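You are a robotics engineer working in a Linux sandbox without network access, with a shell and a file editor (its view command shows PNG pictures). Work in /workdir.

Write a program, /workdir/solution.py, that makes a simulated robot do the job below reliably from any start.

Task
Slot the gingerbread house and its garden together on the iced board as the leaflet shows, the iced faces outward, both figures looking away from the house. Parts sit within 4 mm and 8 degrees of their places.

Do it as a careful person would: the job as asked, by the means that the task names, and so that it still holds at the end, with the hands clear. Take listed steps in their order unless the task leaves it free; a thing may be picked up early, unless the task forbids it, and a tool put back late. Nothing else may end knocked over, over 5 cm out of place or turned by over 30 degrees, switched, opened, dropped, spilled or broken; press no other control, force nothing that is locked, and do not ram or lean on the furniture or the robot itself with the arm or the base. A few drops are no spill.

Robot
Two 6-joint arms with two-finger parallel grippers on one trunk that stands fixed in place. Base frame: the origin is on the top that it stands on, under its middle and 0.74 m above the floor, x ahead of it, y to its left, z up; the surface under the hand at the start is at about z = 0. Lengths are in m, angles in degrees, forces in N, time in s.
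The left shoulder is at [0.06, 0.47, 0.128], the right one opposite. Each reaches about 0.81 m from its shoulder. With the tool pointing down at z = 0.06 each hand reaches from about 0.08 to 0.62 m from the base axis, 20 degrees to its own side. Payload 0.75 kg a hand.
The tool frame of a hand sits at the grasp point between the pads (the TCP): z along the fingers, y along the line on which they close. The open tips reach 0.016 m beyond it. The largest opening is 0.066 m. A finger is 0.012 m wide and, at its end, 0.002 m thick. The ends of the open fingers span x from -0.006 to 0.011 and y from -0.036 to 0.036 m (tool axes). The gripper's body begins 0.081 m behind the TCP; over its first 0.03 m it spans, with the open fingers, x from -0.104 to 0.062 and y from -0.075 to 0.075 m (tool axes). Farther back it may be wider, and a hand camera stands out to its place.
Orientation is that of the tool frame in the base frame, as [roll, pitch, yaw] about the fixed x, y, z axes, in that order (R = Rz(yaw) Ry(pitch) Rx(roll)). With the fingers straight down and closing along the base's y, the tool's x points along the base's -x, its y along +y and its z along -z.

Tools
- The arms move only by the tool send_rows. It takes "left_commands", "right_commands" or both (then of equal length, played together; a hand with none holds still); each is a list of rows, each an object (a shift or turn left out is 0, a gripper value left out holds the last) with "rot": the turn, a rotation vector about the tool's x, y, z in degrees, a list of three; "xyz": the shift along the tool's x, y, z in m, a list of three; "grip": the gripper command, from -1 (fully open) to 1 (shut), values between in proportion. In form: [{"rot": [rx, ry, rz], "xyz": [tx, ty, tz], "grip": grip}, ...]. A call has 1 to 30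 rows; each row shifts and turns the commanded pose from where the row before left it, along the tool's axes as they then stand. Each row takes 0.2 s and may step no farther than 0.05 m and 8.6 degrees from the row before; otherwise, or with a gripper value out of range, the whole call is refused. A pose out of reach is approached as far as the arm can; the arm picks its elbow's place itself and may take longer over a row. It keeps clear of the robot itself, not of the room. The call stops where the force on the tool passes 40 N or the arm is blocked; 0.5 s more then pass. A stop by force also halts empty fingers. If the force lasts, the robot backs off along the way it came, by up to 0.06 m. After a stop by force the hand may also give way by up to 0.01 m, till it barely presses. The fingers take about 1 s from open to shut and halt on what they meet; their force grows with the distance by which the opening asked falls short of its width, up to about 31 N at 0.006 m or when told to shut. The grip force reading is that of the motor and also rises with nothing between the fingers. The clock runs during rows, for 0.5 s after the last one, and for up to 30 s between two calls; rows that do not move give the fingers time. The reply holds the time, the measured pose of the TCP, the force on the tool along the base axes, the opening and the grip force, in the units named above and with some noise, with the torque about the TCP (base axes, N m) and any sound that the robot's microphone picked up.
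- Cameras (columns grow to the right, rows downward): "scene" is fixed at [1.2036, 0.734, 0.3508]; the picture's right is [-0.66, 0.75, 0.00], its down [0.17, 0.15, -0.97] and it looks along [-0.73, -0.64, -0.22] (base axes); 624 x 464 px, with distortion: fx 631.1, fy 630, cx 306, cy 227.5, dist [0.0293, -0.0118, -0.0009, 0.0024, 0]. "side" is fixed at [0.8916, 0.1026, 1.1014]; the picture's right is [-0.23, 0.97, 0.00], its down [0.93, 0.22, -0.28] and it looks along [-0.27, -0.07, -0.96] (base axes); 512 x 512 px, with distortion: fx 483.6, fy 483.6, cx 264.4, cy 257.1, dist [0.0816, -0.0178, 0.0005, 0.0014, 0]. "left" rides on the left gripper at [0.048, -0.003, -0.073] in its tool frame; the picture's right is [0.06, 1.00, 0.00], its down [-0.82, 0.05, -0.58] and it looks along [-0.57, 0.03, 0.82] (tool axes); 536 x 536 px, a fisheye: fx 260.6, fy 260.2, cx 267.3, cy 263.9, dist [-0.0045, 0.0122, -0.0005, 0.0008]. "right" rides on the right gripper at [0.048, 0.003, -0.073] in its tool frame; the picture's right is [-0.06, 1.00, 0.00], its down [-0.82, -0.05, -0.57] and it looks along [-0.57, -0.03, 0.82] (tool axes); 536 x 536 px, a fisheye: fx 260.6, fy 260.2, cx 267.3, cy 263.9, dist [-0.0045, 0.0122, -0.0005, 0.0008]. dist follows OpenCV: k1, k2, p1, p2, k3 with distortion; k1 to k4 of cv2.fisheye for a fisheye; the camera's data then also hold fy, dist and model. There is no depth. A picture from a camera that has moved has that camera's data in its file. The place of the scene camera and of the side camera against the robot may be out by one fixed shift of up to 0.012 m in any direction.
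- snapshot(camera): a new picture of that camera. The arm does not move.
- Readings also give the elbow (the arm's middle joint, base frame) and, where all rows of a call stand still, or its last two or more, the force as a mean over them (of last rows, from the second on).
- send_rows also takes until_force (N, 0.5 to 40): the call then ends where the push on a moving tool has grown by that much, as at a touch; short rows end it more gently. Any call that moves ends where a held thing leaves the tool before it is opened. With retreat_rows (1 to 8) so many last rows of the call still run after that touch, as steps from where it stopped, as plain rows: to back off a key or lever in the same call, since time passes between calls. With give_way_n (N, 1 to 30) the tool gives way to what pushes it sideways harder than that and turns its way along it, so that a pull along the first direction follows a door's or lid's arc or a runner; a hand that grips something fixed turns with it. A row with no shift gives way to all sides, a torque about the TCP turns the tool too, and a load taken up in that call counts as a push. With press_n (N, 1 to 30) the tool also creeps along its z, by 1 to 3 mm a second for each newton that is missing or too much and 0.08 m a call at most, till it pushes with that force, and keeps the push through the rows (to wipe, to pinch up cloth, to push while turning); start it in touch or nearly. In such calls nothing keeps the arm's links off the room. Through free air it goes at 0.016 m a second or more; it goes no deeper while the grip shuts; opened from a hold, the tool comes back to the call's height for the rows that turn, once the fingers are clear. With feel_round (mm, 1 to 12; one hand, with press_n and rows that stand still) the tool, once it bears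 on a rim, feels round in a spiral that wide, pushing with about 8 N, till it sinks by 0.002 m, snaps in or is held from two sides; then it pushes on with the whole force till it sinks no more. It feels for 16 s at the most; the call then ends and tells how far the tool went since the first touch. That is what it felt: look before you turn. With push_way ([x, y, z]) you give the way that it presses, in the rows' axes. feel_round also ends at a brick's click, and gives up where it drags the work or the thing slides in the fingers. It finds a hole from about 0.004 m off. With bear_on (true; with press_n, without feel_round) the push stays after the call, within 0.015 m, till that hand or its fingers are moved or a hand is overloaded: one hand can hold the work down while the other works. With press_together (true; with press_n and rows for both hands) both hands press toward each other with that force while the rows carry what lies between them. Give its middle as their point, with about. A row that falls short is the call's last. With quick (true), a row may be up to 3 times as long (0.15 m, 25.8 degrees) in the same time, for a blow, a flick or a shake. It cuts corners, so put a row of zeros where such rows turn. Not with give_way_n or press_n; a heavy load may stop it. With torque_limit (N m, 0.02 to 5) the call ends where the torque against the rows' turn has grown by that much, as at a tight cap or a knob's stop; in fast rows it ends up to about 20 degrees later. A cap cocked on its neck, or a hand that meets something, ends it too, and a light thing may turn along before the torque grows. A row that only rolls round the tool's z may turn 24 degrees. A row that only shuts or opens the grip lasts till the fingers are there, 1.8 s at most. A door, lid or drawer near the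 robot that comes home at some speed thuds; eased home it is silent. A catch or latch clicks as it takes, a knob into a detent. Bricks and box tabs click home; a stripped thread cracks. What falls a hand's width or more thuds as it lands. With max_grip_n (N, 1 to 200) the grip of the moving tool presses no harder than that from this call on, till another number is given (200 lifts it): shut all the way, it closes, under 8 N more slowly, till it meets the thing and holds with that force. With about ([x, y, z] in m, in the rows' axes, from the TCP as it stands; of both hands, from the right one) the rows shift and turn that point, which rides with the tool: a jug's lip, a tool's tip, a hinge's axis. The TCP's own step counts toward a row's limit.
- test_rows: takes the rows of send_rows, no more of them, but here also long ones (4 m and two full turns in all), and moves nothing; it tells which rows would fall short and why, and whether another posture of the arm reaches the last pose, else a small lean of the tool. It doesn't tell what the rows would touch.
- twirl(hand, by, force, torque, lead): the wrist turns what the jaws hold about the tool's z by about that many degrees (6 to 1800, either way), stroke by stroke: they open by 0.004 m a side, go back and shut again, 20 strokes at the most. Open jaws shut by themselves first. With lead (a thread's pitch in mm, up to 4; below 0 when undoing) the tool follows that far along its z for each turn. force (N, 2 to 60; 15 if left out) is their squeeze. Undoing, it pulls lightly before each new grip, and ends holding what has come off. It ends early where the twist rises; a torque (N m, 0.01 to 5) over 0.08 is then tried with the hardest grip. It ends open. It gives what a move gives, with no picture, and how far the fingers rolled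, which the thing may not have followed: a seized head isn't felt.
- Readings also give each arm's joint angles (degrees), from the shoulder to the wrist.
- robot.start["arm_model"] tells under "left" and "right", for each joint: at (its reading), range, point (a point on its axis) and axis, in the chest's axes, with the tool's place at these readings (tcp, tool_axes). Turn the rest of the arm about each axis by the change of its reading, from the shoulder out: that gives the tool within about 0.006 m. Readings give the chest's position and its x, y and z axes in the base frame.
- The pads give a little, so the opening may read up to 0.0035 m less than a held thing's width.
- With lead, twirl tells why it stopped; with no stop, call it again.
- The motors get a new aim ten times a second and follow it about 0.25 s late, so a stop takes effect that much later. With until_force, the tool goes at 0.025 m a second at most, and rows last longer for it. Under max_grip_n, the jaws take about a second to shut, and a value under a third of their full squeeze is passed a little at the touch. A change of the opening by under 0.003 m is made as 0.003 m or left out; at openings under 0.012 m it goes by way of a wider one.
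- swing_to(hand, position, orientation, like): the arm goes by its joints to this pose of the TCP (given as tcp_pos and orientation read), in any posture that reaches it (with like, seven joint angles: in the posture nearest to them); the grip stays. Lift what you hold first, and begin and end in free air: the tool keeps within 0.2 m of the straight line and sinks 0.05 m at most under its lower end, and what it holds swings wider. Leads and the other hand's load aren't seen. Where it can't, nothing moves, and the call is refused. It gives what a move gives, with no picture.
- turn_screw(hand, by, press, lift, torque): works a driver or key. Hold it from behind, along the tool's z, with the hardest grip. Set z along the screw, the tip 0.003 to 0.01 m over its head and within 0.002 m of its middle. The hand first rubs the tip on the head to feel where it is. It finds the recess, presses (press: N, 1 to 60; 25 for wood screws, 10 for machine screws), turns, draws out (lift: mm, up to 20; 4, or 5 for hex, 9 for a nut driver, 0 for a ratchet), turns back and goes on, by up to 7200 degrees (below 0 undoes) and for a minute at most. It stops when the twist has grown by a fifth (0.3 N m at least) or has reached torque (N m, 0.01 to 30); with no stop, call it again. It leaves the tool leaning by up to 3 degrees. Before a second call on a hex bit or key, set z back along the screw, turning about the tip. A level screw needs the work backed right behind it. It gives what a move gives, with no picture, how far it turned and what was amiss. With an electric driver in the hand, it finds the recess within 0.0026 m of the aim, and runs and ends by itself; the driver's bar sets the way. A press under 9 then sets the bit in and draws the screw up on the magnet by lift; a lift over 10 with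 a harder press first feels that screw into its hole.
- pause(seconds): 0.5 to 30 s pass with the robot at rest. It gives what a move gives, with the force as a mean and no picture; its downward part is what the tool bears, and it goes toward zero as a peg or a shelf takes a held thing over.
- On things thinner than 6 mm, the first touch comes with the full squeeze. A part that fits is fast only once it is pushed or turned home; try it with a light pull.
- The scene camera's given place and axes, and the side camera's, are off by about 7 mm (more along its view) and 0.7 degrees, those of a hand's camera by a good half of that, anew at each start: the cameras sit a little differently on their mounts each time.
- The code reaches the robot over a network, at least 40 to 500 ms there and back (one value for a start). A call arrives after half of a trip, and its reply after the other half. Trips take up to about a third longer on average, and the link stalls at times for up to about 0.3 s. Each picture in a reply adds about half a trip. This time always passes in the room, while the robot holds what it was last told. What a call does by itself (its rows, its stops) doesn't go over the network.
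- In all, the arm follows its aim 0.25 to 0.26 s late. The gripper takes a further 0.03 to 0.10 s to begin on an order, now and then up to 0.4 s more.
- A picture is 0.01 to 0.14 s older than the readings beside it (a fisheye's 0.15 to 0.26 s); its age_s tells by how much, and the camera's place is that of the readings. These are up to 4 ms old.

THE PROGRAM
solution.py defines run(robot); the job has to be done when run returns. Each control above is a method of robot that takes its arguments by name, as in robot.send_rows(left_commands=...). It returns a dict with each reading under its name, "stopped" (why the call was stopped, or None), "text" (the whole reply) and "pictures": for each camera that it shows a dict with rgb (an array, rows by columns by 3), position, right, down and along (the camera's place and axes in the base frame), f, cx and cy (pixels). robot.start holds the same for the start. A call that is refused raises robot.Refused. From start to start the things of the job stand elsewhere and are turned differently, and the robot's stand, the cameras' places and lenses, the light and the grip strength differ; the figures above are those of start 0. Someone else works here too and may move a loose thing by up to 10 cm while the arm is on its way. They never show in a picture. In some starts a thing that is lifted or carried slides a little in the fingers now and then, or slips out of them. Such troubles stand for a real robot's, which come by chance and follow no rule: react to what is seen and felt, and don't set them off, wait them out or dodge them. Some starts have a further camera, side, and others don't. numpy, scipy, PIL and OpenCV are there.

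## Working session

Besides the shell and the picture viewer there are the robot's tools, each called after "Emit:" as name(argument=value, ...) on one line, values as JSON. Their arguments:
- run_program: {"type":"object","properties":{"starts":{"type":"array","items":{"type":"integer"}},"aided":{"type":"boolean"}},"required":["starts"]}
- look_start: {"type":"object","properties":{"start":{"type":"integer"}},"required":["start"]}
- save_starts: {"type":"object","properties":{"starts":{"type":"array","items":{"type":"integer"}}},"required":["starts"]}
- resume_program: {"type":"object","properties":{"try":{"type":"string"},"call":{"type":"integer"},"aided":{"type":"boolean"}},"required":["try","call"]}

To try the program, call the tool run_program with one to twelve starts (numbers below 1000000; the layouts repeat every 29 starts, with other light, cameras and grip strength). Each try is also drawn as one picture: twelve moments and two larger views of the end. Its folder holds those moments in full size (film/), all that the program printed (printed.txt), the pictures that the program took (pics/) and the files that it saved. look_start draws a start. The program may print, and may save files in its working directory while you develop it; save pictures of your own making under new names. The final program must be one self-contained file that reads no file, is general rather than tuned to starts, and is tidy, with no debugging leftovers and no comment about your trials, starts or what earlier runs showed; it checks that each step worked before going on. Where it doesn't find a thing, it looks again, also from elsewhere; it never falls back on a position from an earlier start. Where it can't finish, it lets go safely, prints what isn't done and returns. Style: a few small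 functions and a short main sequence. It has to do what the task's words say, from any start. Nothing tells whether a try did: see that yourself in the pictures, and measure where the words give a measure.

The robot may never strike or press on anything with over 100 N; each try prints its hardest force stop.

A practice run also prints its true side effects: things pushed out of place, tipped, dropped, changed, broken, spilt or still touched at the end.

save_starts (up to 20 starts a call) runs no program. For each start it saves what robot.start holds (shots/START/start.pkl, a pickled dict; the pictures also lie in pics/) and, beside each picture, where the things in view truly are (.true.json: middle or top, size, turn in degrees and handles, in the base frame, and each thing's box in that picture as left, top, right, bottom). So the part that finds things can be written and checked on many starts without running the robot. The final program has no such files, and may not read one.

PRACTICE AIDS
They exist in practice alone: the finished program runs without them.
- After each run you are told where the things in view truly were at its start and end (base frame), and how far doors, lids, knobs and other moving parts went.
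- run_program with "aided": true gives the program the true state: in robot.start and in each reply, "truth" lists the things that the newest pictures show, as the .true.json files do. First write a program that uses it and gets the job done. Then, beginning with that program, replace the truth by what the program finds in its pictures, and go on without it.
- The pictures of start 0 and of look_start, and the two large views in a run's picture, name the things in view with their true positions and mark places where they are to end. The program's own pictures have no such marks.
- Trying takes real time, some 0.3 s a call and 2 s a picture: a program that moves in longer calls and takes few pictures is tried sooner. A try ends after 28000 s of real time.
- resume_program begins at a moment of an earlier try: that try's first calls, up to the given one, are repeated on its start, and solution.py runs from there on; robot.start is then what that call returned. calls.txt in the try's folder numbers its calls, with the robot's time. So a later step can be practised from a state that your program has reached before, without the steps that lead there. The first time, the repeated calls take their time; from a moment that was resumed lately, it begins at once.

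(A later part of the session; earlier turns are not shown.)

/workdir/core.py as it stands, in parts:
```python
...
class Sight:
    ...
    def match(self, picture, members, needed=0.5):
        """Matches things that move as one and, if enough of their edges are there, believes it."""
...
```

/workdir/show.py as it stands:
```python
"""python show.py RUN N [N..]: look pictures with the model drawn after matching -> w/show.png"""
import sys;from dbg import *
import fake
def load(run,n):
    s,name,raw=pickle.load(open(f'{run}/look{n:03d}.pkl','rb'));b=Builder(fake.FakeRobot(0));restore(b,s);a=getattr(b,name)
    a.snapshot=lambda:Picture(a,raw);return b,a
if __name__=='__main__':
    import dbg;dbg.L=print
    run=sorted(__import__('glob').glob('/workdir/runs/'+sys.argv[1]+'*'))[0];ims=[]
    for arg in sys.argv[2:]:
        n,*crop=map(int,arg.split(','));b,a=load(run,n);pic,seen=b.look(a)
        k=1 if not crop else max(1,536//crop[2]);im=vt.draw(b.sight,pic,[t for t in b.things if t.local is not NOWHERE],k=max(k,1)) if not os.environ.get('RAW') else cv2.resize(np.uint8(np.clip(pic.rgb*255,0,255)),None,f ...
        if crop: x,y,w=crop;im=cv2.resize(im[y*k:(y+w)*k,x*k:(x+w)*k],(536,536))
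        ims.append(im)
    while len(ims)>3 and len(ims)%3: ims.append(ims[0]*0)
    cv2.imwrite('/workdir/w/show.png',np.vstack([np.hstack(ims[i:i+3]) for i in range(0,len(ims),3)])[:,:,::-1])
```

Emit:
run_program(starts=[3,7,13,22])

```text
start 3: the program ran to its end; ended at 1606 s after 926 calls; force stops 0; side effects: house lolly1 broken; picture: runs/025_start3/film.png
truly, at the start (base frame, m): iced house board middle [0.473, 0.002, 0.009], turned 165.0 degrees; chocolate door middle [0.546, -0.223, 0.035], turned 90.0 degrees; door gable middle [0.38, -0.333, 0.058], turned 90.0 degrees; window gable middle [0.325, -0.333, 0.058], turned 90.0 degrees; gingerbread man middle [0.559, 0.274, 0.04], turned 82.0 degrees; sugar snowman middle [0.568, 0.343, 0.038], turned 82.0 degrees; gingerbread wall middle [0.435, -0.333, 0.043], turned 90.0 degrees; lower tree half middle [0.436, -0.218, 0.042], turned 90.0 degrees; upper tree half middle [0.381, -0.218, 0.047], turned 90.0 degrees; gingerbread fence middle [0.492, 0.303, 0.031], turned 82.0 degrees; gingerbread wall middle [0.49, -0.333, 0.043], turned 90.0 degrees; lower tree half middle [0.491, -0.218, 0.042], turned 90.0 degrees; upper tree half middle [0.326, -0.218, 0.047], turned 90.0 degrees; gingerbread fence middle [0.505, 0.402, 0.031], turned 82.0 degrees; gingerbread roof middle [0.42, 0.328, 0.05], turned 82.0 degrees; red lollipop middle [0.301, 0.259, 0.007], turned -173.0 degrees
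truly, at the end (base frame, m): iced house board middle [0.457, -0.005, 0.009], turned 133.0 degrees; chocolate door middle [0.466, 0.003, 0.033], turned -47.0 degrees; door gable middle [0.466, 0.004, 0.068], turned 133.0 degrees; window gable middle [0.404, -0.053, 0.068], turned -47.0 degrees; gingerbread man middle [0.559, 0.274, 0.04], turned 82.0 degrees; sugar snowman middle [0.568, 0.343, 0.038], turned 82.0 degrees; gingerbread wall middle [0.463, -0.055, 0.041], turned 43.0 degrees; lower tree half middle [0.486, -0.125, 0.04], turned 133.0 degrees; upper tree half middle [0.487, -0.125, 0.057], turned 43.0 degrees; gingerbread fence middle [0.492, 0.303, 0.031], turned 82.0 degrees; gingerbread wall middle [0.407, 0.007, 0.041], turned -137.0 degrees; lower tree half middle [0.339, 0.034, 0.04], turned 133.0 degrees; upper tree half middle [0.339, 0.035, 0.057], turned 43.0 degrees; gingerbread fence middle [0.505, 0.402, 0.031], turned 82.0 degrees; gingerbread roof middle [0.41, 0.002, 0.091], turned -137.0 degrees; gingerbread roof middle [0.459, -0.051, 0.091], turned 43.0 degrees
the roof does not sit in its place
the fingers missed the lollipop
the fingers missed the lollipop
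the fingers missed the lollipop
the fingers missed the lollipop
the fingers missed the lollipop
Not done: lollipop, lollipop, snowman, man, fence, fence
wa wa S do do wi ro S ro ch S lo lo1 up up | calls 926 looks 154 real 711 cpu 85

start 7: the program ran to its end; ended at 1649 s after 989 calls; force stops 0; side effects: house lolly1 broken; picture: runs/025_start7/film.png
truly, at the start (base frame, m): iced house board middle [0.515, 0.039, 0.009], turned 72.0 degrees; chocolate door middle [0.582, -0.205, 0.035], turned 90.0 degrees; door gable middle [0.417, -0.314, 0.058], turned 90.0 degrees; window gable middle [0.362, -0.314, 0.058], turned 90.0 degrees; gingerbread man middle [0.634, 0.31, 0.04], turned 94.0 degrees; sugar snowman middle [0.629, 0.38, 0.038], turned 94.0 degrees; gingerbread wall middle [0.472, -0.315, 0.043], turned 90.0 degrees; lower tree half middle [0.472, -0.2, 0.042], turned 90.0 degrees; upper tree half middle [0.417, -0.199, 0.047], turned 90.0 degrees; gingerbread fence middle [0.563, 0.325, 0.031], turned 94.0 degrees; gingerbread wall middle [0.527, -0.315, 0.043], turned 90.0 degrees; lower tree half middle [0.527, -0.2, 0.042], turned 90.0 degrees; upper tree half middle [0.362, -0.199, 0.047], turned 90.0 degrees; gingerbread fence middle [0.555, 0.425, 0.031], turned 94.0 degrees; gingerbread roof middle [0.487, 0.334, 0.05], turned 94.0 degrees; red lollipop middle [0.666, 0.416, 0.007], turned -179.0 degrees
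truly, at the end (base frame, m): iced house board middle [0.45, 0.014, 0.009], turned 135.0 degrees; chocolate door middle [0.459, 0.023, 0.033], turned -45.0 degrees; door gable middle [0.459, 0.024, 0.068], turned 135.0 degrees; window gable middle [0.4, -0.036, 0.068], turned -45.0 degrees; gingerbread man middle [0.634, 0.31, 0.04], turned 94.0 degrees; sugar snowman middle [0.629, 0.38, 0.038], turned 94.0 degrees; gingerbread wall middle [0.459, -0.036, 0.041], turned 45.0 degrees; lower tree half middle [0.485, -0.105, 0.04], turned 135.0 degrees; upper tree half middle [0.331, 0.047, 0.057], turned 46.0 degrees; gingerbread fence middle [0.563, 0.325, 0.031], turned 94.0 degrees; gingerbread wall middle [0.399, 0.023, 0.041], turned -135.0 degrees; lower tree half middle [0.331, 0.047, 0.04], turned 135.0 degrees; upper tree half middle [0.485, -0.106, 0.057], turned 45.0 degrees; gingerbread fence middle [0.555, 0.425, 0.031], turned 94.0 degrees; gingerbread roof middle [0.455, -0.031, 0.091], turned 46.0 degrees; red lollipop middle [0.666, 0.416, 0.007], turned -179.0 degrees
the chimney does not sit in its place
the fingers missed the lollipop
the fingers missed the lollipop
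the fingers missed the lollipop
the fingers missed the lollipop
the fingers missed the lollipop
Not done: lollipop, lollipop, snowman, man, fence, fence
S wa wa S S do do wi ro S ro ch S lo lo up up | calls 989 looks 167 real 750 cpu 91

start 13: the program ran to its end; ended at 645 s after 437 calls; force stops 0; side effects: house gable front is still touched; picture: runs/025_start13/film.png
truly, at the start (base frame, m): iced house board middle [0.541, 0.052, 0.009], turned 84.0 degrees; chocolate door middle [0.598, -0.188, 0.035], turned 95.0 degrees; door gable middle [0.442, -0.312, 0.058], turned 95.0 degrees; window gable middle [0.388, -0.317, 0.058], turned 95.0 degrees; gingerbread man middle [0.629, 0.298, 0.04], turned 88.0 degrees; sugar snowman middle [0.631, 0.368, 0.038], turned 88.0 degrees; gingerbread wall middle [0.497, -0.307, 0.043], turned 95.0 degrees; lower tree half middle [0.488, -0.193, 0.042], turned 95.0 degrees; upper tree half middle [0.433, -0.198, 0.047], turned 95.0 degrees; gingerbread fence middle [0.56, 0.32, 0.031], turned 88.0 degrees; gingerbread wall middle [0.552, -0.303, 0.043], turned 95.0 degrees; lower tree half middle [0.542, -0.188, 0.042], turned 95.0 degrees; upper tree half middle [0.378, -0.202, 0.047], turned 95.0 degrees; gingerbread fence middle [0.563, 0.42, 0.031], turned 88.0 degrees; gingerbread roof middle [0.485, 0.337, 0.05], turned 88.0 degrees; red lollipop middle [0.348, 0.384, 0.007], turned -167.0 degrees
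truly, at the end (base frame, m): iced house board middle [0.434, -0.027, 0.009], turned -178.0 degrees; chocolate door middle [0.432, -0.015, 0.033], turned 2.0 degrees; door gable middle [0.402, -0.371, 0.239], turned 1.0 degrees; window gable middle [0.388, -0.317, 0.058], turned 95.0 degrees; gingerbread man middle [0.629, 0.298, 0.04], turned 88.0 degrees; sugar snowman middle [0.631, 0.368, 0.038], turned 88.0 degrees; gingerbread wall middle [0.509, -0.052, 0.021], turned 94.0 degrees; lower tree half middle [0.487, -0.193, 0.042], turned 95.0 degrees; upper tree half middle [0.433, -0.198, 0.047], turned 95.0 degrees; gingerbread fence middle [0.56, 0.32, 0.031], turned 88.0 degrees; gingerbread wall middle [0.392, -0.059, 0.041], turned -88.0 degrees; lower tree half middle [0.542, -0.189, 0.042], turned 95.0 degrees; upper tree half middle [0.378, -0.203, 0.047], turned 95.0 degrees; gingerbread fence middle [0.563, 0.42, 0.031], turned 88.0 degrees; gingerbread roof middle [0.485, 0.337, 0.05], turned 88.0 degrees; red lollipop middle [0.348, 0.384, 0.007], turned -167.0 degrees
the door gable is not seen where it should be
the door gable is not seen where it should be
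the door gable is not seen where it should be
the door gable is not seen where it should be
the door gable is not seen where it should be
Not done: door gable, window gable, roof, roof, chimney, lower tree, lower tree, upper tree, upper tree, lollipop, lollipop, snowman, man, fence, fence
S wa wa S S S S do | calls 437 looks 77 real 309 cpu 36

start 22: the program ran to its end; ended at 1065 s after 569 calls; force stops 2, the hardest at 40 N; side effects: none; picture: runs/025_start22/film.png
truly, at the start (base frame, m): iced house board middle [0.461, 0.015, 0.009], turned -72.0 degrees; chocolate door middle [0.532, -0.24, 0.035], turned 89.0 degrees; door gable middle [0.366, -0.348, 0.058], turned 89.0 degrees; window gable middle [0.311, -0.348, 0.058], turned 89.0 degrees; gingerbread man middle [0.554, 0.239, 0.04], turned 88.0 degrees; sugar snowman middle [0.557, 0.309, 0.038], turned 88.0 degrees; gingerbread wall middle [0.421, -0.349, 0.043], turned 89.0 degrees; lower tree half middle [0.422, -0.234, 0.042], turned 89.0 degrees; upper tree half middle [0.367, -0.233, 0.047], turned 89.0 degrees; gingerbread fence middle [0.485, 0.262, 0.031], turned 88.0 degrees; gingerbread wall middle [0.476, -0.349, 0.043], turned 89.0 degrees; lower tree half middle [0.477, -0.234, 0.042], turned 89.0 degrees; upper tree half middle [0.312, -0.233, 0.047], turned 89.0 degrees; gingerbread fence middle [0.49, 0.362, 0.031], turned 88.0 degrees; gingerbread roof middle [0.411, 0.281, 0.05], turned 88.0 degrees; red lollipop middle [0.301, 0.4, 0.007], turned -170.0 degrees
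truly, at the end (base frame, m): iced house board middle [0.435, -0.022, 0.009], turned -159.0 degrees; chocolate door middle [0.431, -0.011, 0.033], turned 21.0 degrees; door gable middle [0.431, -0.011, 0.068], turned -159.0 degrees; window gable middle [0.462, -0.089, 0.068], turned 21.0 degrees; gingerbread man middle [0.556, 0.243, 0.04], turned 88.0 degrees; sugar snowman middle [0.558, 0.313, 0.038], turned 88.0 degrees; gingerbread wall middle [0.485, -0.034, 0.041], turned 111.0 degrees; lower tree half middle [0.421, -0.234, 0.042], turned 90.0 degrees; upper tree half middle [0.366, -0.234, 0.047], turned 90.0 degrees; gingerbread fence middle [0.487, 0.266, 0.031], turned 88.0 degrees; gingerbread wall middle [0.407, -0.065, 0.041], turned -69.0 degrees; lower tree half middle [0.476, -0.235, 0.042], turned 90.0 degrees; upper tree half middle [0.311, -0.233, 0.047], turned 90.0 degrees; gingerbread fence middle [0.49, 0.366, 0.031], turned 88.0 degrees; gingerbread roof middle [0.382, -0.066, 0.058], turned -69.0 degrees; red lollipop middle [0.301, 0.4, 0.007], turned -170.0 degrees
the right arm stopped: stopped in row 4 (right hand): the force on the tool passed its limit at 40 N (the readings are from after the stop); the commanded pose is now the measured one
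the right arm stopped: stopped in row 3 (right hand): the force on the tool passed its limit at 40 N (the readings are from after the stop); the commanded pose is now the measured one
the board is not seen where it should be
the chimney is not seen where it should be
the chimney is nowhere to be seen
no way to bring the chimney to its place
no way to bring the chimney to its place
no way to bring the chimney to its place
Not done: chimney, lower tree, lower tree, upper tree, upper tree, lollipop, lollipop, snowman, man, fence, fence
wa wa do do S wi ro S ro | calls 569 looks 97 real 516 cpu 85
```

```bash
cd /workdir && ls -d runs/025*; for s in 3 7; do echo == $s; grep -v -e '^      ' -e '   look' runs/025_start$s/log.txt | grep -n -e TROUBLE -e STUDY -e 'MOVE lolli' -e 'seen at' | cut -c1-190 | tail -28; done
```

```text
runs/025_start13
runs/025_start22
runs/025_start3
runs/025_start7
== 3
36:DONE window gable misses 0 seen at [0.6 0.8 -0.5 | -0.3 -0.2 0.0]
42:DONE roof misses 0 seen at [-1.8 1.0 0.7 | 0.2 0.4 -0.1]
51:TROUBLE the roof does not sit in its place call 401 let_go <carry_out <place <build
57:DONE roof misses 0 seen at [-0.2 0.5 0.3 | 0.1 0.0 0.2]
63:DONE chimney misses 0 seen at [0.0 -1.0 -1.2 | 1.7 -0.4 -0.8]
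72:DONE lower tree misses 0 seen at [-0.9 0.2 0.4 | -0.1 -0.0 0.2]
79:DONE lower tree misses 1 seen at [-0.1 1.1 -0.7 | 0.4 0.5 -0.3]
86:DONE upper tree misses 0 seen at [-0.3 0.6 0.3 | 0.2 0.1 -0.2]
93:DONE upper tree misses 0 seen at [1.2 -0.1 0.4 | -0.1 0.0 -0.0]
94:STUDY [612.9 463.8  10.3] axis [-0.41, 0.9, 0.15]
95:STUDY [292.8 277.7   9.6] axis [-0.2, 0.97, 0.15]
96:MOVE lollipop left cost 0.9 width 20 lean 44 tip -11 grasp at [-8.7 -2.   5.4] board (455,-4,133) call 714 t 583
97:TROUBLE the fingers missed the lollipop call 737 grip <take <carry_out <place <build
98:STUDY [614.9 463.3   9.6] axis [-0.43, 0.89, 0.15]
99:STUDY [293.2 277.5   9.5] axis [-0.2, 0.97, 0.15]
100:MOVE lollipop left cost 1.0 width 20 lean 44 tip 11 grasp at [-8.7 -2.   5.4] board (455,-4,133) call 761 t 611
101:TROUBLE the fingers missed the lollipop call 784 grip <take <carry_out <place <build
102:STUDY [616.  463.2   9.5] axis [-0.4, 0.91, 0.14]
103:STUDY [293.2 277.5   9.8] axis [-0.2, 0.97, 0.15]
104:MOVE lollipop left cost 1.1 width 20 lean 36 tip 11 grasp at [-9.1 -3.3  9.2] board (455,-4,133) call 808 t 640
105:TROUBLE the fingers missed the lollipop call 831 grip <take <carry_out <place <build
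106:STUDY [625.6 466.8   9.1] axis [-0.31, 0.94, 0.13]
107:STUDY [293.2 277.6   9.6] axis [-0.2, 0.97, 0.15]
108:MOVE lollipop left cost 0.8 width 20 lean 30 tip -11 grasp at [ 7.6 -0.   7.2] board (455,-4,133) call 855 t 668
109:TROUBLE the fingers missed the lollipop call 878 grip <take <carry_out <place <build
110:STUDY [633.5 466.8   8.2] axis [-0.21, 0.97, 0.13]
111:STUDY [293.1 277.8   9.8] axis [-0.2, 0.97, 0.15]
112:MOVE lollipop left cost 1.0 width 20 lean 30 tip 11 grasp at [-9.1  0.   9.8] board (455,-4,133) call 902 t 698
== 7
42:DONE window gable misses 0 seen at [-1.4 -0.6 -0.5 | -0.3 -0.3 0.3]
48:DONE roof misses 0 seen at [0.1 0.2 0.0 | 0.5 0.7 -0.4]
57:DONE roof misses 0 seen at [0.3 0.4 0.2 | 0.1 0.1 -0.2]
63:TROUBLE the chimney does not sit in its place call 508 let_go <carry_out <place <build
69:DONE chimney misses 0 seen at [0.2 0.6 -1.5 | -1.3 0.6 -0.3]
80:DONE lower tree misses 0 seen at [-1.0 0.0 -0.2 | 0.4 0.0 0.4]
86:DONE lower tree misses 0 seen at [-1.0 1.8 -0.5 | 0.1 -0.7 -0.2]
93:DONE upper tree misses 0 seen at [-0.7 0.0 0.3 | -0.2 0.0 0.1]
100:DONE upper tree misses 0 seen at [-1.9 -1.3 0.0 | -0.4 0.5 -0.8]
101:STUDY [337.1 292.6   9.1] axis [-0.31, -0.94, 0.15]
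102:STUDY [664.5 433.9   9.6] axis [-0.01, 0.99, 0.14]
103:MOVE lollipop left cost 0.8 width 20 lean 30 tip 11 grasp at [ 7.6 -0.   7.2] board (450,13,135) call 780 t 627
104:TROUBLE the fingers missed the lollipop call 803 grip <take <carry_out <place <build
105:STUDY [324.8 297.6   5.4] axis [-0.51, -0.86, 0.06]
106:STUDY [664.6 434.1  10.2] axis [-0.0, 0.99, 0.15]
107:MOVE lollipop left cost 1.6 width 20 lean 60 tip 11 grasp at [9.8 0.  9.1] board (450,13,135) call 827 t 655
108:TROUBLE the fingers missed the lollipop call 848 grip <take <carry_out <place <build
109:STUDY [327.3 296.1   6.7] axis [-0.42, -0.9, 0.09]
110:STUDY [665.4 434.1   9.5] axis [0.0, 0.99, 0.13]
111:MOVE lollipop left cost 1.2 width 20 lean 30 tip 11 grasp at [-9.1  0.   9.8] board (450,13,136) call 872 t 681
112:TROUBLE the fingers missed the lollipop call 896 grip <take <carry_out <place <build
113:STUDY [325.  298.2   8. ] axis [-0.53, -0.84, 0.13]
114:STUDY [665.3 434.2   9.3] axis [0.02, 0.99, 0.11]
115:MOVE lollipop left cost 1.0 width 20 lean 30 tip -11 grasp at [-9.1  0.   9.8] board (450,13,136) call 920 t 711
116:TROUBLE the fingers missed the lollipop call 941 grip <take <carry_out <place <build
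117:STUDY [323.6 299.    7.7] axis [-0.55, -0.83, 0.12]
118:STUDY [664.9 433.9  10.1] axis [-0.0, 0.99, 0.15]
119:MOVE lollipop left cost 1.1 width 20 lean 40 tip 11 grasp at [10.7 -0.   8. ] board (450,12,136) call 965 t 738
```

```bash
cd /workdir && grep -v -e '^      '  runs/025_start13/log.txt | cut -c1-170 | tail -n +15 | head -90
```

```text
SURVEY [('board', [542.0, 52.0, 18.0], 84), ('leaflet', [270.0, -31.0, 3.0], 86), ('rack', [524.0, 370.0, 20.0], 88), ('rack', [494.0, -268.0, 20.0], 95), ('lollipop', [3
STROKE (542,52,84) to [455.  20. 120.] n 14 call 68
   look 15 l board:100/167 leafle:81/33 rack:88/325
   grip board w 44.5 err [-0.3 -0.1 0.3 | 0.1 -0.0 0.1] q [-36.   36.3  74.   -2.   70.1  64.2]
   look 16 l board:81/129 rack:92/297
   look 17 l board:96/133 leafle:100/26 rack:92/239
   look 18 l board:97/137 leafle:100/36 rack:94/200
   look 19 l board:96/133 leafle:78/28 rack:91/208
   look 20 l board:96/129 leafle:77/27 rack:93/248
   look 21 l board:98/171 leafle:100/38 rack:94/354
   stroke end (452,20,120)
MOVE wall right cost 0.1 width 6 lean 23 tip -11 grasp at [-2.  0. 53.] board (452,20,120) call 97 t 73
   look 22 r board:98/57 rack:93/444
   look 23 r rack:89/307
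   grip wall w 4.9 err [-0.7 1.0 -1.3 | -0.1 0.1 0.1] q [ 26.4  42.7  56.3 -21.1  89.8 115.3]
   look 24 l board:95/157 leafle:83/145 rack:84/152 wall:99/204
   look 25 r board:98/165 leafle:95/21 rack:68/47 wall:98/53 lollip:94/92
   inhand [1.3 -0.1 0.6 | 0.4 -0.1 -0.0] q [54.9 37.1 62.3 -0.7 56.2 29.3]
    engage 10 [0. 0.] True
    home True
   look 26 l board:97/167 leafle:91/122 rack:87/247 wall:91/184
   look 27 r board:98/161 leafle:96/27 rack:84/89 wall:100/95 lollip:95/95
DONE wall misses 0 seen at [1.1 1.4 -0.5 | 0.5 -0.1 -0.2]
MOVE wall right cost 0.0 width 6 lean 15 tip 11 grasp at [ 4.  0. 47.] board (453,20,120) call 141 t 102
   look 28 r board:91/166 leafle:96/59 rack:52/360 rack:76/271
   look 29 r board:91/143 !leafle:0/20 !rack:50/166 rack:87/164 lollip:88/36
   grip wall w 4.9 err [-0.2 -0.3 1.1 | -0.4 0.2 0.1] q [ 14.9  25.3  87.   15.6  66.9 -84.3]
   look 30 l board:99/252 leafle:86/115 rack:84/146 wall:97/174
   look 31 r board:98/241 rack:63/71 rack:90/205 wall:100/50 lollip:94/88
   inhand [0.1 0.1 -2.0 | 0.1 -0.2 -0.1] q [45.3 35.9 63.7  6.7 63.5 16. ]
    engage 10 [0. 0.] True
    home True
   look 32 l board:97/225 leafle:87/113 rack:93/223 wall:93/133
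   look 33 r board:96/213 rack:94/365 wall:100/90
DONE wall misses 0 seen at [-0.6 -0.7 -0.6 | -0.2 -0.1 -0.4]
STROKE (453,14,120) to [430. -30. 180.] n 18 call 181
   look 34 l board:97/137
   grip board w 15.6 err [-0.5 -0.1 0.6 | 0.3 0.2 0.1] q [-36.1  44.2  59.5  -2.1  76.9  27.9]
   look 35 l board:83/92
   look 36 l board:76/88 rack:92/102
   look 37 l board:55/109
   look 38 l board:61/93 !leafle:0/34 lollip:96/51
   look 39 l board:69/88 !leafle:0/54 !rack:66/12 lollip:100/35
   look 40 l board:70/72 !leafle:0/58
   look 41 l board:96/110 !leafle:0/74 rack:100/15 rack:97/37
   stroke end (453,-9,191)
STROKE (453,-9,191) to [ 430.  -30. -180.] n 5 call 212
   look 42 l board:94/131 !leafle:0/68 rack:69/23 lollip:100/39
   grip board w 15.6 err [0.0 -0.0 -0.2 | 0.0 0.1 0.2] q [-53.8  32.3  81.1  -2.1  66.8 -60.8]
   look 43 l board:82/91 !leafle:0/45
   look 44 l board:76/89 !leafle:0/54
   look 45 l board:72/66 !leafle:0/57 rack:93/16
   look 46 l !board:20/110 !leafle:1/69 rack:100/18 rack:94/18
   stroke end (447,-17,185)
STROKE (447,-17,185) to [ 430.  -30. -180.] n 4 call 237
   look 47 l board:86/138 !leafle:0/71 !rack:100/14 rack:100/20
   grip board w 15.6 err [0.1 -0.2 -0.4 | 0.1 -0.1 0.1] q [-53.1  31.2  83.1  -2.   65.8 -52.8]
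   look 48 l board:75/90 !leafle:0/56
   look 49 l board:75/80 !leafle:0/57
   look 50 l board:96/132 !leafle:4/75 rack:94/17 rack:95/21
   stroke end (439,-21,184)
STROKE (439,-21,184) to [ 430.  -30. -180.] n 5 call 259
   look 51 l board:94/136 !leafle:0/74 rack:100/16
   grip board w 15.6 err [-0.7 -0.5 -0.5 | 0.1 -0.2 0.1] q [-53.9  31.7  82.1  -1.9  66.2 -53.5]
   look 52 l board:75/90 !leafle:0/52
   look 53 l board:77/89 !leafle:0/55
   look 54 l board:81/88 !leafle:0/57
   look 55 l board:94/133 !leafle:0/74 rack:95/21 rack:100/22
   stroke end (435,-27,182)
MOVE door right cost 2.1 width 6 lean 30 tip 11 grasp at [ 3.  0. 41.] board (435,-27,182) call 285 t 197
   look 56 r board:89/88 rack:64/383 rack:92/265
   look 57 r board:96/59 rack:53/315 rack:94/388
   grip door w 4.9 err [0.4 -0.0 -0.4 | 0.0 0.1 0.1] q [ 18.8  54.6  38.8  29.   81.2 -79.2]
   look 58 l board:97/207 leafle:76/89 rack:87/157 door:96/87
   look 59 r board:87/273 rack:80/217 rack:94/271 door:80/61 !lollip:100/13
   inhand [0.1 0.2 -0.0 | -0.0 -0.9 0.1] q [ 55.6  30.5  78.1 -24.8  47.8  71.9]
    engage 10 [0. 0.] True
    home True
   look 60 l board:96/214 leafle:100/48 rack:88/202 door:100/75
   look 61 r board:87/271 rack:72/206 rack:93/230 door:73/69
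DONE door misses 0 seen at [0.1 -0.2 -1.5 | -0.2 0.4 0.2]
MOVE door gable right cost 0.1 width 6 lean 30 tip 0 grasp at [ 4.  0. 87.] board (435,-26,182) call 330 t 230
   look 62 r board:75/57 rack:86/178
   look 63 r board:92/127 rack:91/160
   grip door gable w 5.3 err [-0.4 0.5 1.0 | -0.1 -0.2 -0.1] q [ 35.   24.3  87.1 -25.9  85.6 -52.1]
   look 64 l board:99/299 leafle:92/98 rack:94/34 door g:98/221
   look 65 r board:92/229 rack:98/56 rack:93/317 door g:97/36 lollip:96/105
   inhand [0.3 0.1 -1.3 | -0.4 0.4 0.0] q [  59.4   35.8   51.4  -25.6   77.7 -118.4]
    engage 56 [0. 0.] True
    engage 28 [0. 0.] True
```

```bash
cd /workdir && grep -n -A45 'MOVE door gable' runs/025_start13/log.txt | head -70 | cut -c1-150; sed -n 1,1p runs/025_start3/calls.txt; sed -n 730,742p runs/025_start3/calls.txt | cut -c1-250
```

```text
194:MOVE door gable right cost 0.1 width 6 lean 30 tip 0 grasp at [ 4.  0. 87.] board (435,-26,182) call 330 t 230
195-   look 62 r board:75/57 rack:86/178
196-   look 63 r board:92/127 rack:91/160
197-   grip door gable w 5.3 err [-0.4 0.5 1.0 | -0.1 -0.2 -0.1] q [ 35.   24.3  87.1 -25.9  85.6 -52.1]
198-   look 64 l board:99/299 leafle:92/98 rack:94/34 door g:98/221
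199-   look 65 r board:92/229 rack:98/56 rack:93/317 door g:97/36 lollip:96/105
200-   inhand [0.3 0.1 -1.3 | -0.4 0.4 0.0] q [  59.4   35.8   51.4  -25.6   77.7 -118.4]
201-      h 64.1 aside [ 1.6 -0.2] rot [ 0.2 -0.5 -0.2]
202-      h 59.0 aside [1.5 0.3] rot [ 0.4 -0.5  0. ]
203-      h 58.9 aside [1.8 0.7] rot [ 0.2 -0.4  0.2]
204-      h 58.2 aside [ 0.2 -0. ] rot [-0.2 -0.  -0.2]
205-      h 48.9 aside [0.6 0.4] rot [ 0.1 -0.2 -0.2]
206-    engage 56 [0. 0.] True
207-      h 37.4 aside [ 0.3 -0.7] rot [ 0.1 -0.4  0. ]
208-      h 30.5 aside [2.1 0.1] rot [ 0.3 -0.7  0.1]
209-      h 30.2 aside [1.8 0. ] rot [ 0.  -0.5  0.3]
210-      h 31.1 aside [ 0.9 -0.4] rot [-0.2 -0.3 -0.2]
211-      h 31.3 aside [ 1.4 -0.3] rot [-0.1 -0.3 -0.1]
212-      h 27.0 aside [-0.4 -0.2] rot [-0.2  0.  -0.1]
213-      h 27.0 aside [-0.6 -0.1] rot [-0.3 -0.1 -0.1]
214-      h 23.5 aside [0.8 0.8] rot [-0.5 -0.8 -0.4]
215-    engage 28 [0. 0.] True
216-      h 21.9 aside [-4.4  0.2] rot [-0.6  0.5 -0.1]
217-      h 21.1 aside [-7.8 -1. ] rot [-0.6  1.  -0.1]
218-      h 19.9 aside [-10.7  -1.1] rot [-0.7  0.8 -0.1]
219-      h 18.7 aside [-12.5  -1.5] rot [-0.6  1.  -0. ]
220-      h 18.1 aside [-13.8  -1.5] rot [-0.6  0.7 -0. ]
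221-      h 17.1 aside [-15.9  -2. ] rot [-0.8  0.8 -0. ]
222-      h 9.6 aside [-15.8  -0.5] rot [-0.1  0.2 -0.1]
223-    home False
224-      h 9.4 aside [-15.7  -0.3] rot [-0.1  0.1 -0.1]
225-      h 60.7 aside [-12.8   1.5] rot [ 0.4 -0.6 -0.3]
226-   look 66 l board:85/279 leafle:97/101 rack:88/18 door g:98/213
227-   look 67 r board:68/213 rack:88/27 rack:94/298 door g:97/36 lollip:94/104
228-      h 62.1 aside [ 4.2 -2.2] rot [ 2.5 -4.   0.6]
229-      h 59.2 aside [ 3.3 -0.3] rot [ 1.2 -2.  -0.1]
230-      h 58.4 aside [ 2.7 -0.5] rot [ 0.4 -1.1 -0. ]
231-      h 58.2 aside [2.8 0. ] rot [ 0.1 -0.9 -0.1]
232-      h 54.7 aside [ 0.1 -1.4] rot [ 0.  -0.3  0.1]
233-      h 55.0 aside [ 1.  -0.8] rot [ 0.1 -0.5 -0.2]
234-      h 49.8 aside [ 6.7 -0.4] rot [-0.1 -1.9 -0.6]
235-    engage 56 [0. 0.] True
236-      h 45.3 aside [-0.5 -0.5] rot [-0.2 -0.5 -0.2]
237-      h 41.2 aside [-3.   1.3] rot [-0.1  0.4 -0.5]
238-      h 40.2 aside [-3.6 -0.5] rot [-0.5  0.7 -0.4]
239-      h 39.8 aside [-4.4 -0.6] rot [-0.5  0.9 -0.3]
--
251:MOVE door gable right cost 0.0 width 5 lean 41 tip 0 grasp at [ 5.2 -0.  83.6] board (435,-26,182) call 401 t 286
252-   look 70 l board:81/347 leafle:91/108 !rack:21/71 !door g:28/259
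253-   look 71 r board:60/199 rack:93/198 rack:97/302 !door g:44/36 lollip:98/104 !lollip:87/16
254-TROUBLE the door gable is not seen where it should be call 409 inspect <bring <carry_out <place <build
255:MOVE door gable right cost 0.0 width 5 lean 41 tip 0 grasp at [ 5.2 -0.  83.7] board (435,-26,182) call 409 t 290
256-   look 72 l board:80/343 leafle:94/86 !rack:45/93 !door g:26/232
257-   look 73 r board:60/198 rack:100/31 rack:95/323 !door g:44/36 lollip:98/104
258-TROUBLE the door gable is not seen where it should be call 417 inspect <bring <carry_out <place <build
259:MOVE door gable right cost 0.0 width 5 lean 41 tip 0 grasp at [ 5.2 -0.  83.7] board (434,-26,182) call 417 t 295
260-   look 74 l board:83/364 leafle:87/101 rack:78/74 !door g:43/248
261-   look 75 r board:60/198 rack:87/381 rack:96/325 !door g:37/37 lollip:94/104 !lollip:87/16
262-TROUBLE the door gable is not seen where it should be call 425 inspect <bring <carry_out <place <build
263:MOVE door gable right cost 0.0 width 5 lean 41 tip 0 grasp at [ 5.2 -0.  83.7] board (434,-26,182) call 425 t 300
264-   look 76 l board:85/360 leafle:96/126 rack:80/160 !door g:27/237
265-   look 77 r board:59/194 rack:90/302 rack:97/300 !door g:45/37 lollip:94/104
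1 0.9 s swing_to
730 1261.1 s send_rows
731 1262.8 s send_rows
732 1264.5 s send_rows
733 1266.0 s send_rows
734 1267.2 s send_rows
735 1268.4 s send_rows
736 1269.5 s send_rows
737 1271.6 s send_rows
738 1275.2 s send_rows
739 1276.2 s swing_to
740 1277.3 s pause
741 1277.5 s snapshot
742 1281.1 s send_rows
```

View /workdir/runs/025_start13/film.png

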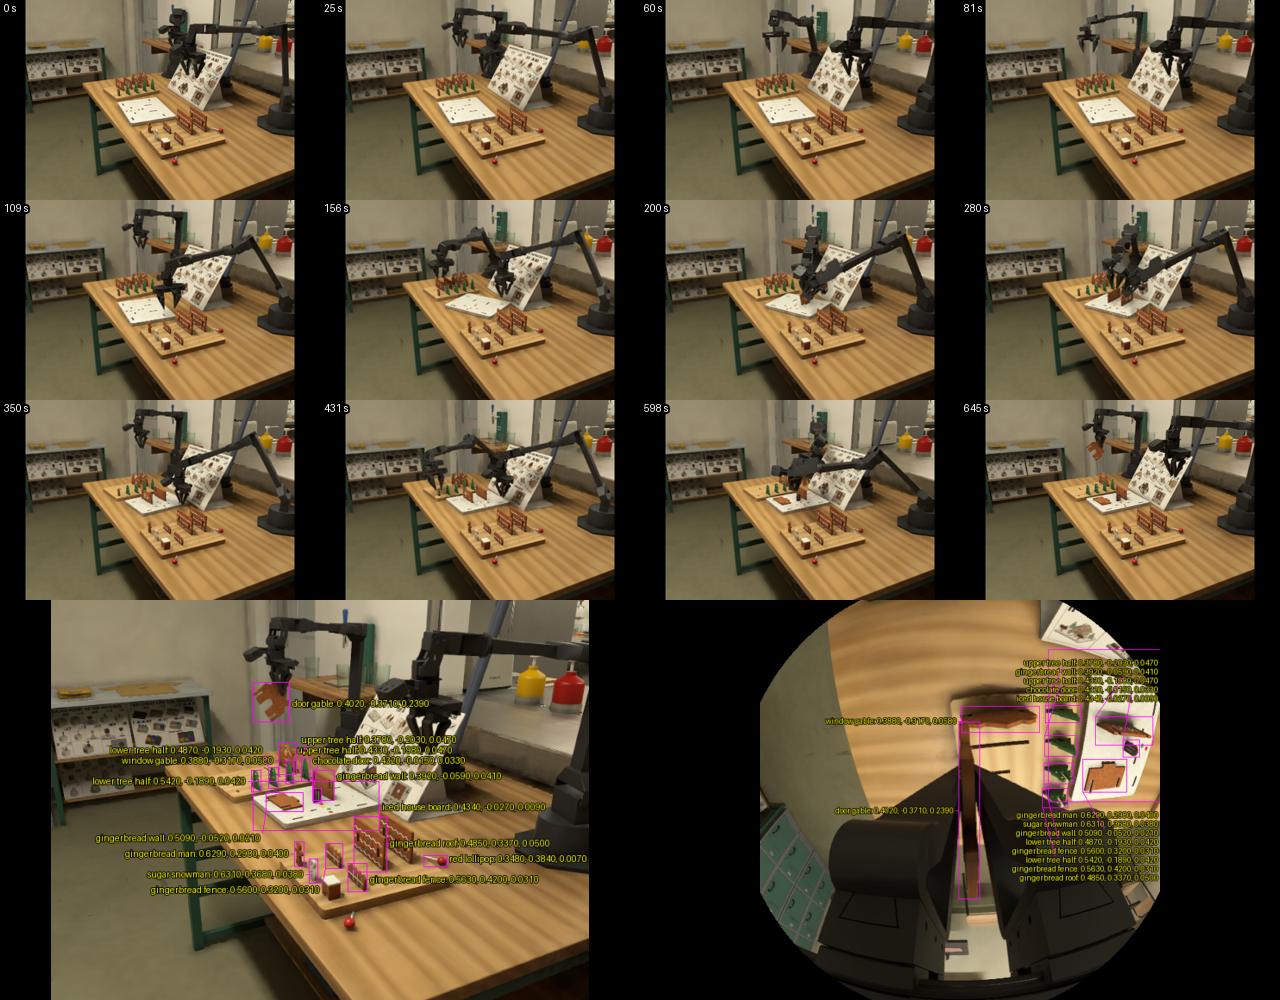

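```bash
cd /workdir && python show.py 025_start13 64,130,130,268 66,130,130,268 68,130,130,268 65,130,200,268 67,130,200,268 69,130,200,268; sed -n 240,250p runs/025_start13/log.txt
```

```text
   look 0 l board:99/299 leafle:92/98 rack:94/34 door g:98/221
   look 0 l board:85/279 leafle:97/101 rack:88/18 door g:99/213
   look 0 l board:82/284 leafle:81/94 !rack:17/17 !door g:23/209
   look 0 r board:92/229 rack:98/56 rack:93/317 door g:97/36 lollip:96/105
   look 0 r board:68/213 rack:88/27 rack:94/298 door g:97/36 lollip:94/104
   look 0 r board:59/179 rack:91/128 rack:96/287 !door g:39/38 lollip:96/103
      h 39.5 aside [-5.1 -0.5] rot [-0.4  1.2 -0. ]
      h 38.5 aside [-5.   0.7] rot [ 0.   1.2 -0. ]
      h 37.8 aside [-5.4 -1.5] rot [-0.4  1.7  0.2]
      h 38.9 aside [-5.7 -0. ] rot [-0.1  1.9  0.2]
      h 37.8 aside [-4.4  0.3] rot [-0.4  1.5 -0.3]
    engage 28 [0. 0.] False
      h 38.6 aside [-5.   1.5] rot [-0.4  1.7 -0.4]
      h 67.5 aside [-3.3  1.6] rot [ 0.1 -0.1  0.1]
   look 68 l board:82/284 leafle:81/94 !rack:17/17 !door g:30/216
   look 69 r board:59/179 rack:91/128 rack:96/287 !door g:39/38 lollip:96/103
TROUBLE the door gable is not seen where it should be call 401 inspect <fit <carry_out <place <build
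```

View /workdir/w/show.png

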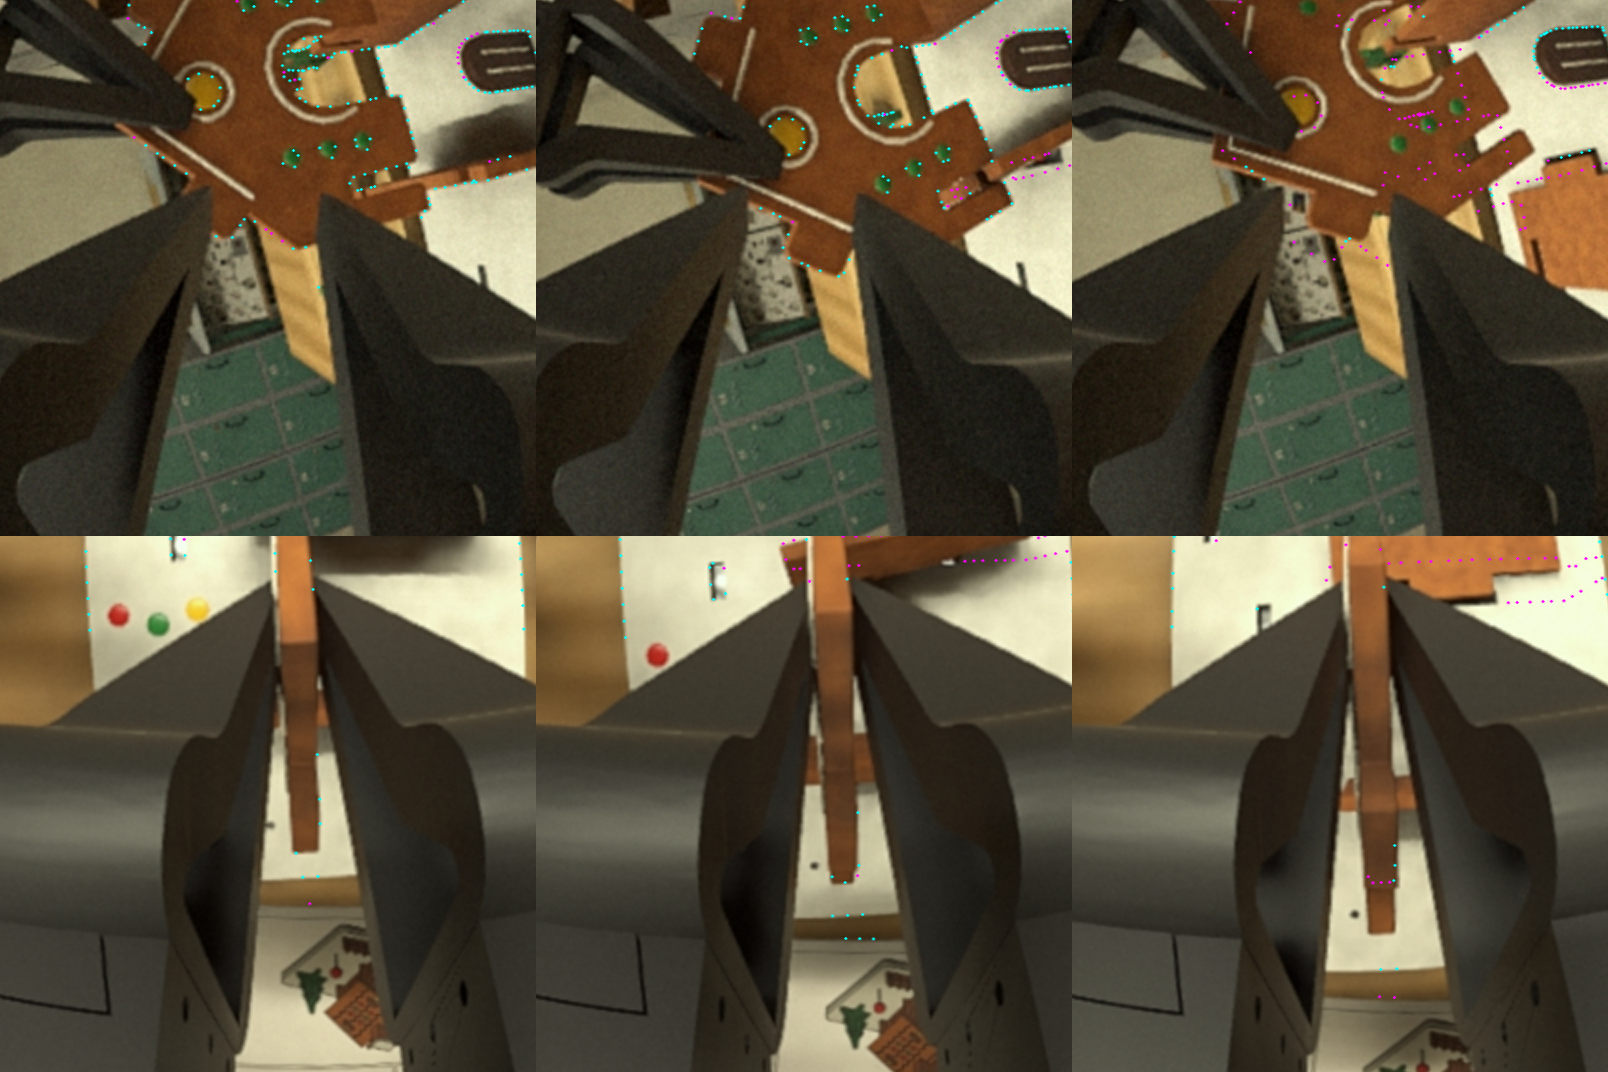

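```bash
cd /workdir && cat > tr.py <<'E'
"""compact fit traces: python tr.py RUNGLOB KINDREGEX"""
import sys,glob,re
for f in sorted(glob.glob('/workdir/runs/'+sys.argv[1]+'*/log.txt')):
    on=False;o=''
    for l in open(f):
        if l.startswith(('MOVE','STROKE')):
            if o: print(o)
            on=bool(re.search(sys.argv[2],l[:22]));o=f.split('/')[-2][:3]+'/'+f.split('start')[1].split('/')[0]+' '+' '.join(l.split()[1:3])+':' if on else ''
        elif on:
            m=re.match(r'\s+h (\S+) aside \[\s*(\S+)\s+(\S+)\s*\]',l)
            if m: o+=' %.0f(%.0f,%.0f)'%tuple(map(float,m.groups())) if len(sys.argv)<4 else ' %.1f(%.1f,%.1f)'%tuple(map(float,m.groups()))
            elif 'engage' in l: o+=' E' if 'True' in l else ' MISS'
            elif 'home' in l: o+=' H' if 'True' in l else ' NOTHOME'
            elif 'inhand' in l: o+=' q2=%.0f'%float(l.split('q [')[1].split()[2])
            elif l.startswith('TROUBLE'): o+=' !'+l[8:50]
    if o: print(o)
E
python tr.py '02[45]' 'gable|upper' | sed 's/-0\b/0/g' | cut -c1-330
```

```text
024/3 door gable: q2=51 62(3,0) 59(2,0) 59(1,0) 59(1,0) 59(1,0) 50(2,0) E 36(2,0) 32(2,0) 31(2,0) 28(3,1) 33(0,-1) 20(1,0) E 10(2,0) 1(2,0) -1(1,-1) H
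024/3 window gable: q2=46 64(-1,-1) 60(0,0) 51(0,0) E 40(0,0) 32(0,0) 23(0,0) E 14(0,0) 3(-1,-1) 0(0,0) H
024/3 upper tree: q2=77 62(-2,-1) 56(-2,0) 58(-1,1) 58(0,0) 48(0,0) E 37(-1,0) 30(0,0) 21(0,0) E 13(-1,0) 4(-2,0) 0(-1,0) H
024/3 upper tree: q2=75 63(1,-1) 58(0,-1) 48(0,-1) E 35(-1,1) 30(0,1) 31(0,0) 26(1,-1) 22(0,0) 18(-4,0) E 12(-3,0) 4(-2,-1) 0(-1,-1) H !no way to bring the lollipop to its place  !no way to bring the lollipop to its place  !no way to bring the lollipop to its place  !no way to bring the lollipop to its place 
025/13 door gable: q2=51 64(2,0) 59(2,0) 59(2,1) 58(0,0) 49(1,0) E 37(0,-1) 30(2,0) 30(2,0) 31(1,0) 31(1,0) 27(0,0) 27(-1,0) 24(1,1) E 22(-4,0) 21(-8,-1) 20(-11,-1) 19(-12,-2) 18(-14,-2) 17(-16,-2) 10(-16,0) NOTHOME 9(-16,0) 61(-13,2) 62(4,-2) 59(3,0) 58(3,0) 58(3,0) 55(0,-1) 55(1,-1) 50(7,0) E 45(0,0) 41(-3,1) 40(-4,0) 40(-4,-1
025/13 door gable: !the door gable is not seen where it should
025/13 door gable: !the door gable is not seen where it should
025/13 door gable: !the door gable is not seen where it should
025/13 door gable:
025/22 door gable: q2=45 61(2,3) 60(2,2) 59(2,0) 59(1,0) 58(2,0) 49(2,1) E 36(2,1) 29(2,0) 30(2,0) 30(2,0) 31(2,0) 21(1,0) E 10(2,0) 0(2,0) H
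025/22 window gable: q2=56 62(-2,0) 60(-2,-1) 59(-2,0) 58(0,0) 49(0,-1) E 36(-1,-1) 33(-1,-2) 30(-1,0) 30(-1,0) 30(-1,0) 21(-2,-1) E 11(-2,-2) 0(-2,-2) H
025/3 door gable: q2=48 63(0,-1) 58(0,0) 49(1,0) E 36(1,0) 34(1,1) 33(0,0) 22(0,0) E 15(0,0) 9(0,0) 0(0,0) H
025/3 window gable: q2=56 65(0,0) 63(1,0) 62(1,0) 62(0,0) 49(0,0) E 38(1,0) 34(0,0) 22(0,0) E 14(0,0) 8(0,0) 0(0,1) H
025/3 upper tree: q2=73 64(0,0) 56(0,0) 48(0,1) E 34(-1,0) 30(-1,0) 21(-1,0) E 11(-2,0) 2(-1,0) 0(0,0) H
025/3 upper tree: q2=84 61(-2,0) 57(0,0) 48(0,0) E 37(0,0) 31(0,0) 22(0,0) E 13(0,-1) 4(0,0) 1(2,0) H
025/7 door gable: q2=54 65(0,0) 58(1,0) 58(0,1) 58(1,0) 59(1,0) 49(2,0) E 35(2,0) 30(2,0) 30(0,0) 30(1,1) 30(1,0) 21(1,0) E 10(2,0) 0(1,0) H
025/7 window gable: q2=54 64(-1,-2) 61(0,0) 50(0,-1) E 38(0,0) 33(-1,0) 27(1,0) 28(0,0) 22(-4,0) E 13(-4,-1) 6(-4,-1) 0(-3,-1) H
025/7 upper tree: q2=72 62(-1,1) 58(-1,0) 58(-1,0) 49(-1,-1) E 36(-1,0) 29(-1,0) 29(-2,1) 31(0,0) 21(-1,-1) E 12(-1,-1) 3(-2,-1) 0(-1,0) H
025/7 upper tree: q2=81 62(-2,1) 56(-2,0) 57(0,0) 47(-1,0) E 36(-1,-2) 30(0,0) 21(0,-1) E 10(-2,0) 2(-2,-1) 0(-1,-1) H
```

```bash
cd /workdir && grep -v -e '^      ' runs/025_start22/log.txt | grep -A32 'MOVE chimney' | head -40 | cut -c1-170; python tr.py '025' 'roof|chimney' | sed 's/-0\b/0/g' | cut -c1-300
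```

```text
MOVE chimney left cost 0.8 width 30 lean 30 tip 0 grasp at [ 0.  3. 27.] board (436,-25,201) call 461 t 407
   look 78 l rack:90/301
   look 79 l rack:78/406
   grip chimney w 27.9 err [0.0 0.4 -0.1 | -0.0 0.2 -0.2] q [-11.6  19.9 104.4  10.6  27.6 -18.1]
   look 80 r board:69/131 !leafle:41/120 rack:90/211 rack:93/110 chimne:93/66 lollip:92/38 !lollip:36/60
   look 81 l board:64/208 !leafle:0/46 rack:89/118 chimne:84/57
   inhand [1.2 0.7 -0.6 | 0.1 -3.0 0.4] q [-50.3  44.   38.1  -9.7  71.2  19.7]
    engage 7 [0. 0.] True
    home True
   look 82 r board:65/141 !leafle:42/117 rack:95/181 rack:95/109 !chimne:38/121 lollip:91/37 lollip:54/102
   look 83 l board:63/238 !leafle:0/52 rack:97/113 !chimne:27/80
TROUBLE the chimney is not seen where it should be call 503 let_go <carry_out <place <build
   look 84 r board:67/216 !leafle:0/58 rack:95/301
   look 85 r board:100/22 !leafle:21/162 rack:95/287
   look 86 r board:58/220 !leafle:0/156 rack:91/47
   look 87 r board:81/83 rack:96/360
   look 88 r board:100/19 rack:86/203
   look 89 r board:70/67 leafle:55/143 rack:97/341 lollip:86/37
   look 90 r board:79/64 rack:92/191
   look 91 l board:74/218 !leafle:5/72 rack:81/338 lollip:87/111 lollip:100/52
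   look 92 l board:78/223 !leafle:11/117 rack:82/358 rack:95/342 lollip:81/55 lollip:74/27
   look 93 l board:83/229 !leafle:0/59 rack:99/119 rack:100/71
   look 94 l board:72/187 !leafle:35/149 rack:82/294 rack:96/213 lollip:100/48 lollip:73/80
   look 95 l board:100/15 !leafle:24/178 rack:97/261
   look 96 l board:100/20 !leafle:2/71 rack:85/409 lollip:81/109 lollip:81/64
   look 97 l board:97/41 rack:79/400 lollip:87/90 lollip:74/79
TROUBLE the chimney is nowhere to be seen call 565 find <recover <build
TROUBLE no way to bring the chimney to its place call 565 place <build
TROUBLE no way to bring the chimney to its place call 565 place <build
025/22 roof left: q2=62 11(0,-1) 13(0,0) 14(0,0) 10(-2,1) 10(-2,1) 7(-1,1) E 8(-4,4) 9(-6,8) 8(-10,10) 8(-11,14) 8(-13,17) 8(-14,21) 8(-17,24) NOTHOME 8(-17,24) 19(-17,22) 10(-1,-1) 12(0,-1) 12(0,-1) 16(0,1) 7(0,0) E -1(-1,1) H
025/22 roof left: !the right arm stopped: stopped in row 4 (r
025/22 roof left: !the right arm stopped: stopped in row 3 (r
025/22 roof left: !the board is not seen where it should be c
025/22 roof left: q2=95 12(0,-1) 15(-1,1) 14(0,0) 14(0,0) 5(0,-1) E -2(0,-2) H
025/22 chimney left: q2=38 15(0,1) 8(0,0) 9(0,0) 9(0,0) 0(0,1) E -2(2,1) H !the chimney is not seen where it should be !the chimney is nowhere to be seen call 565 !no way to bring the chimney to its place c !no way to bring the chimney to its place c
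025/3 roof left: q2=56 10(-2,-3) 14(-1,-1) 14(-1,-1) 14(-1,-1) 9(1,-1) 9(0,0) -4(-4,0) E -2(-4,1) H
025/3 roof left: q2=105 14(1,-1) 15(0,-1) 11(1,0) 11(1,0) 7(0,0) E 5(0,0) 4(0,1) 3(1,1) 2(1,1) 1(2,1) 1(2,1) H !the roof does not sit in its place call 40
025/3 roof left: q2=104 11(0,-1) 13(0,0) 14(0,0) 15(1,-1) 8(0,0) 9(0,0) -4(-2,0) E -2(0,0) H
025/3 chimney left: q2=58 16(0,0) 12(0,0) 0(0,0) E 0(0,-1) H
025/7 roof left: q2=51 16(-2,-3) 12(-1,-4) 12(-1,-3) 14(0,-1) 4(-1,0) E -1(0,0) H
025/7 roof left: q2=107 12(1,0) 14(0,-1) 7(1,0) E 0(0,1) H
025/7 chimney left: q2=60 18(0,0) 11(1,0) 3(0,0) E -1(0,1) H !the chimney does not sit in its place call
025/7 chimney left: q2=58 14(1,0) 10(1,0) 11(1,0) 10(1,0) 11(0,0) 2(1,0) E -2(0,2) H
```

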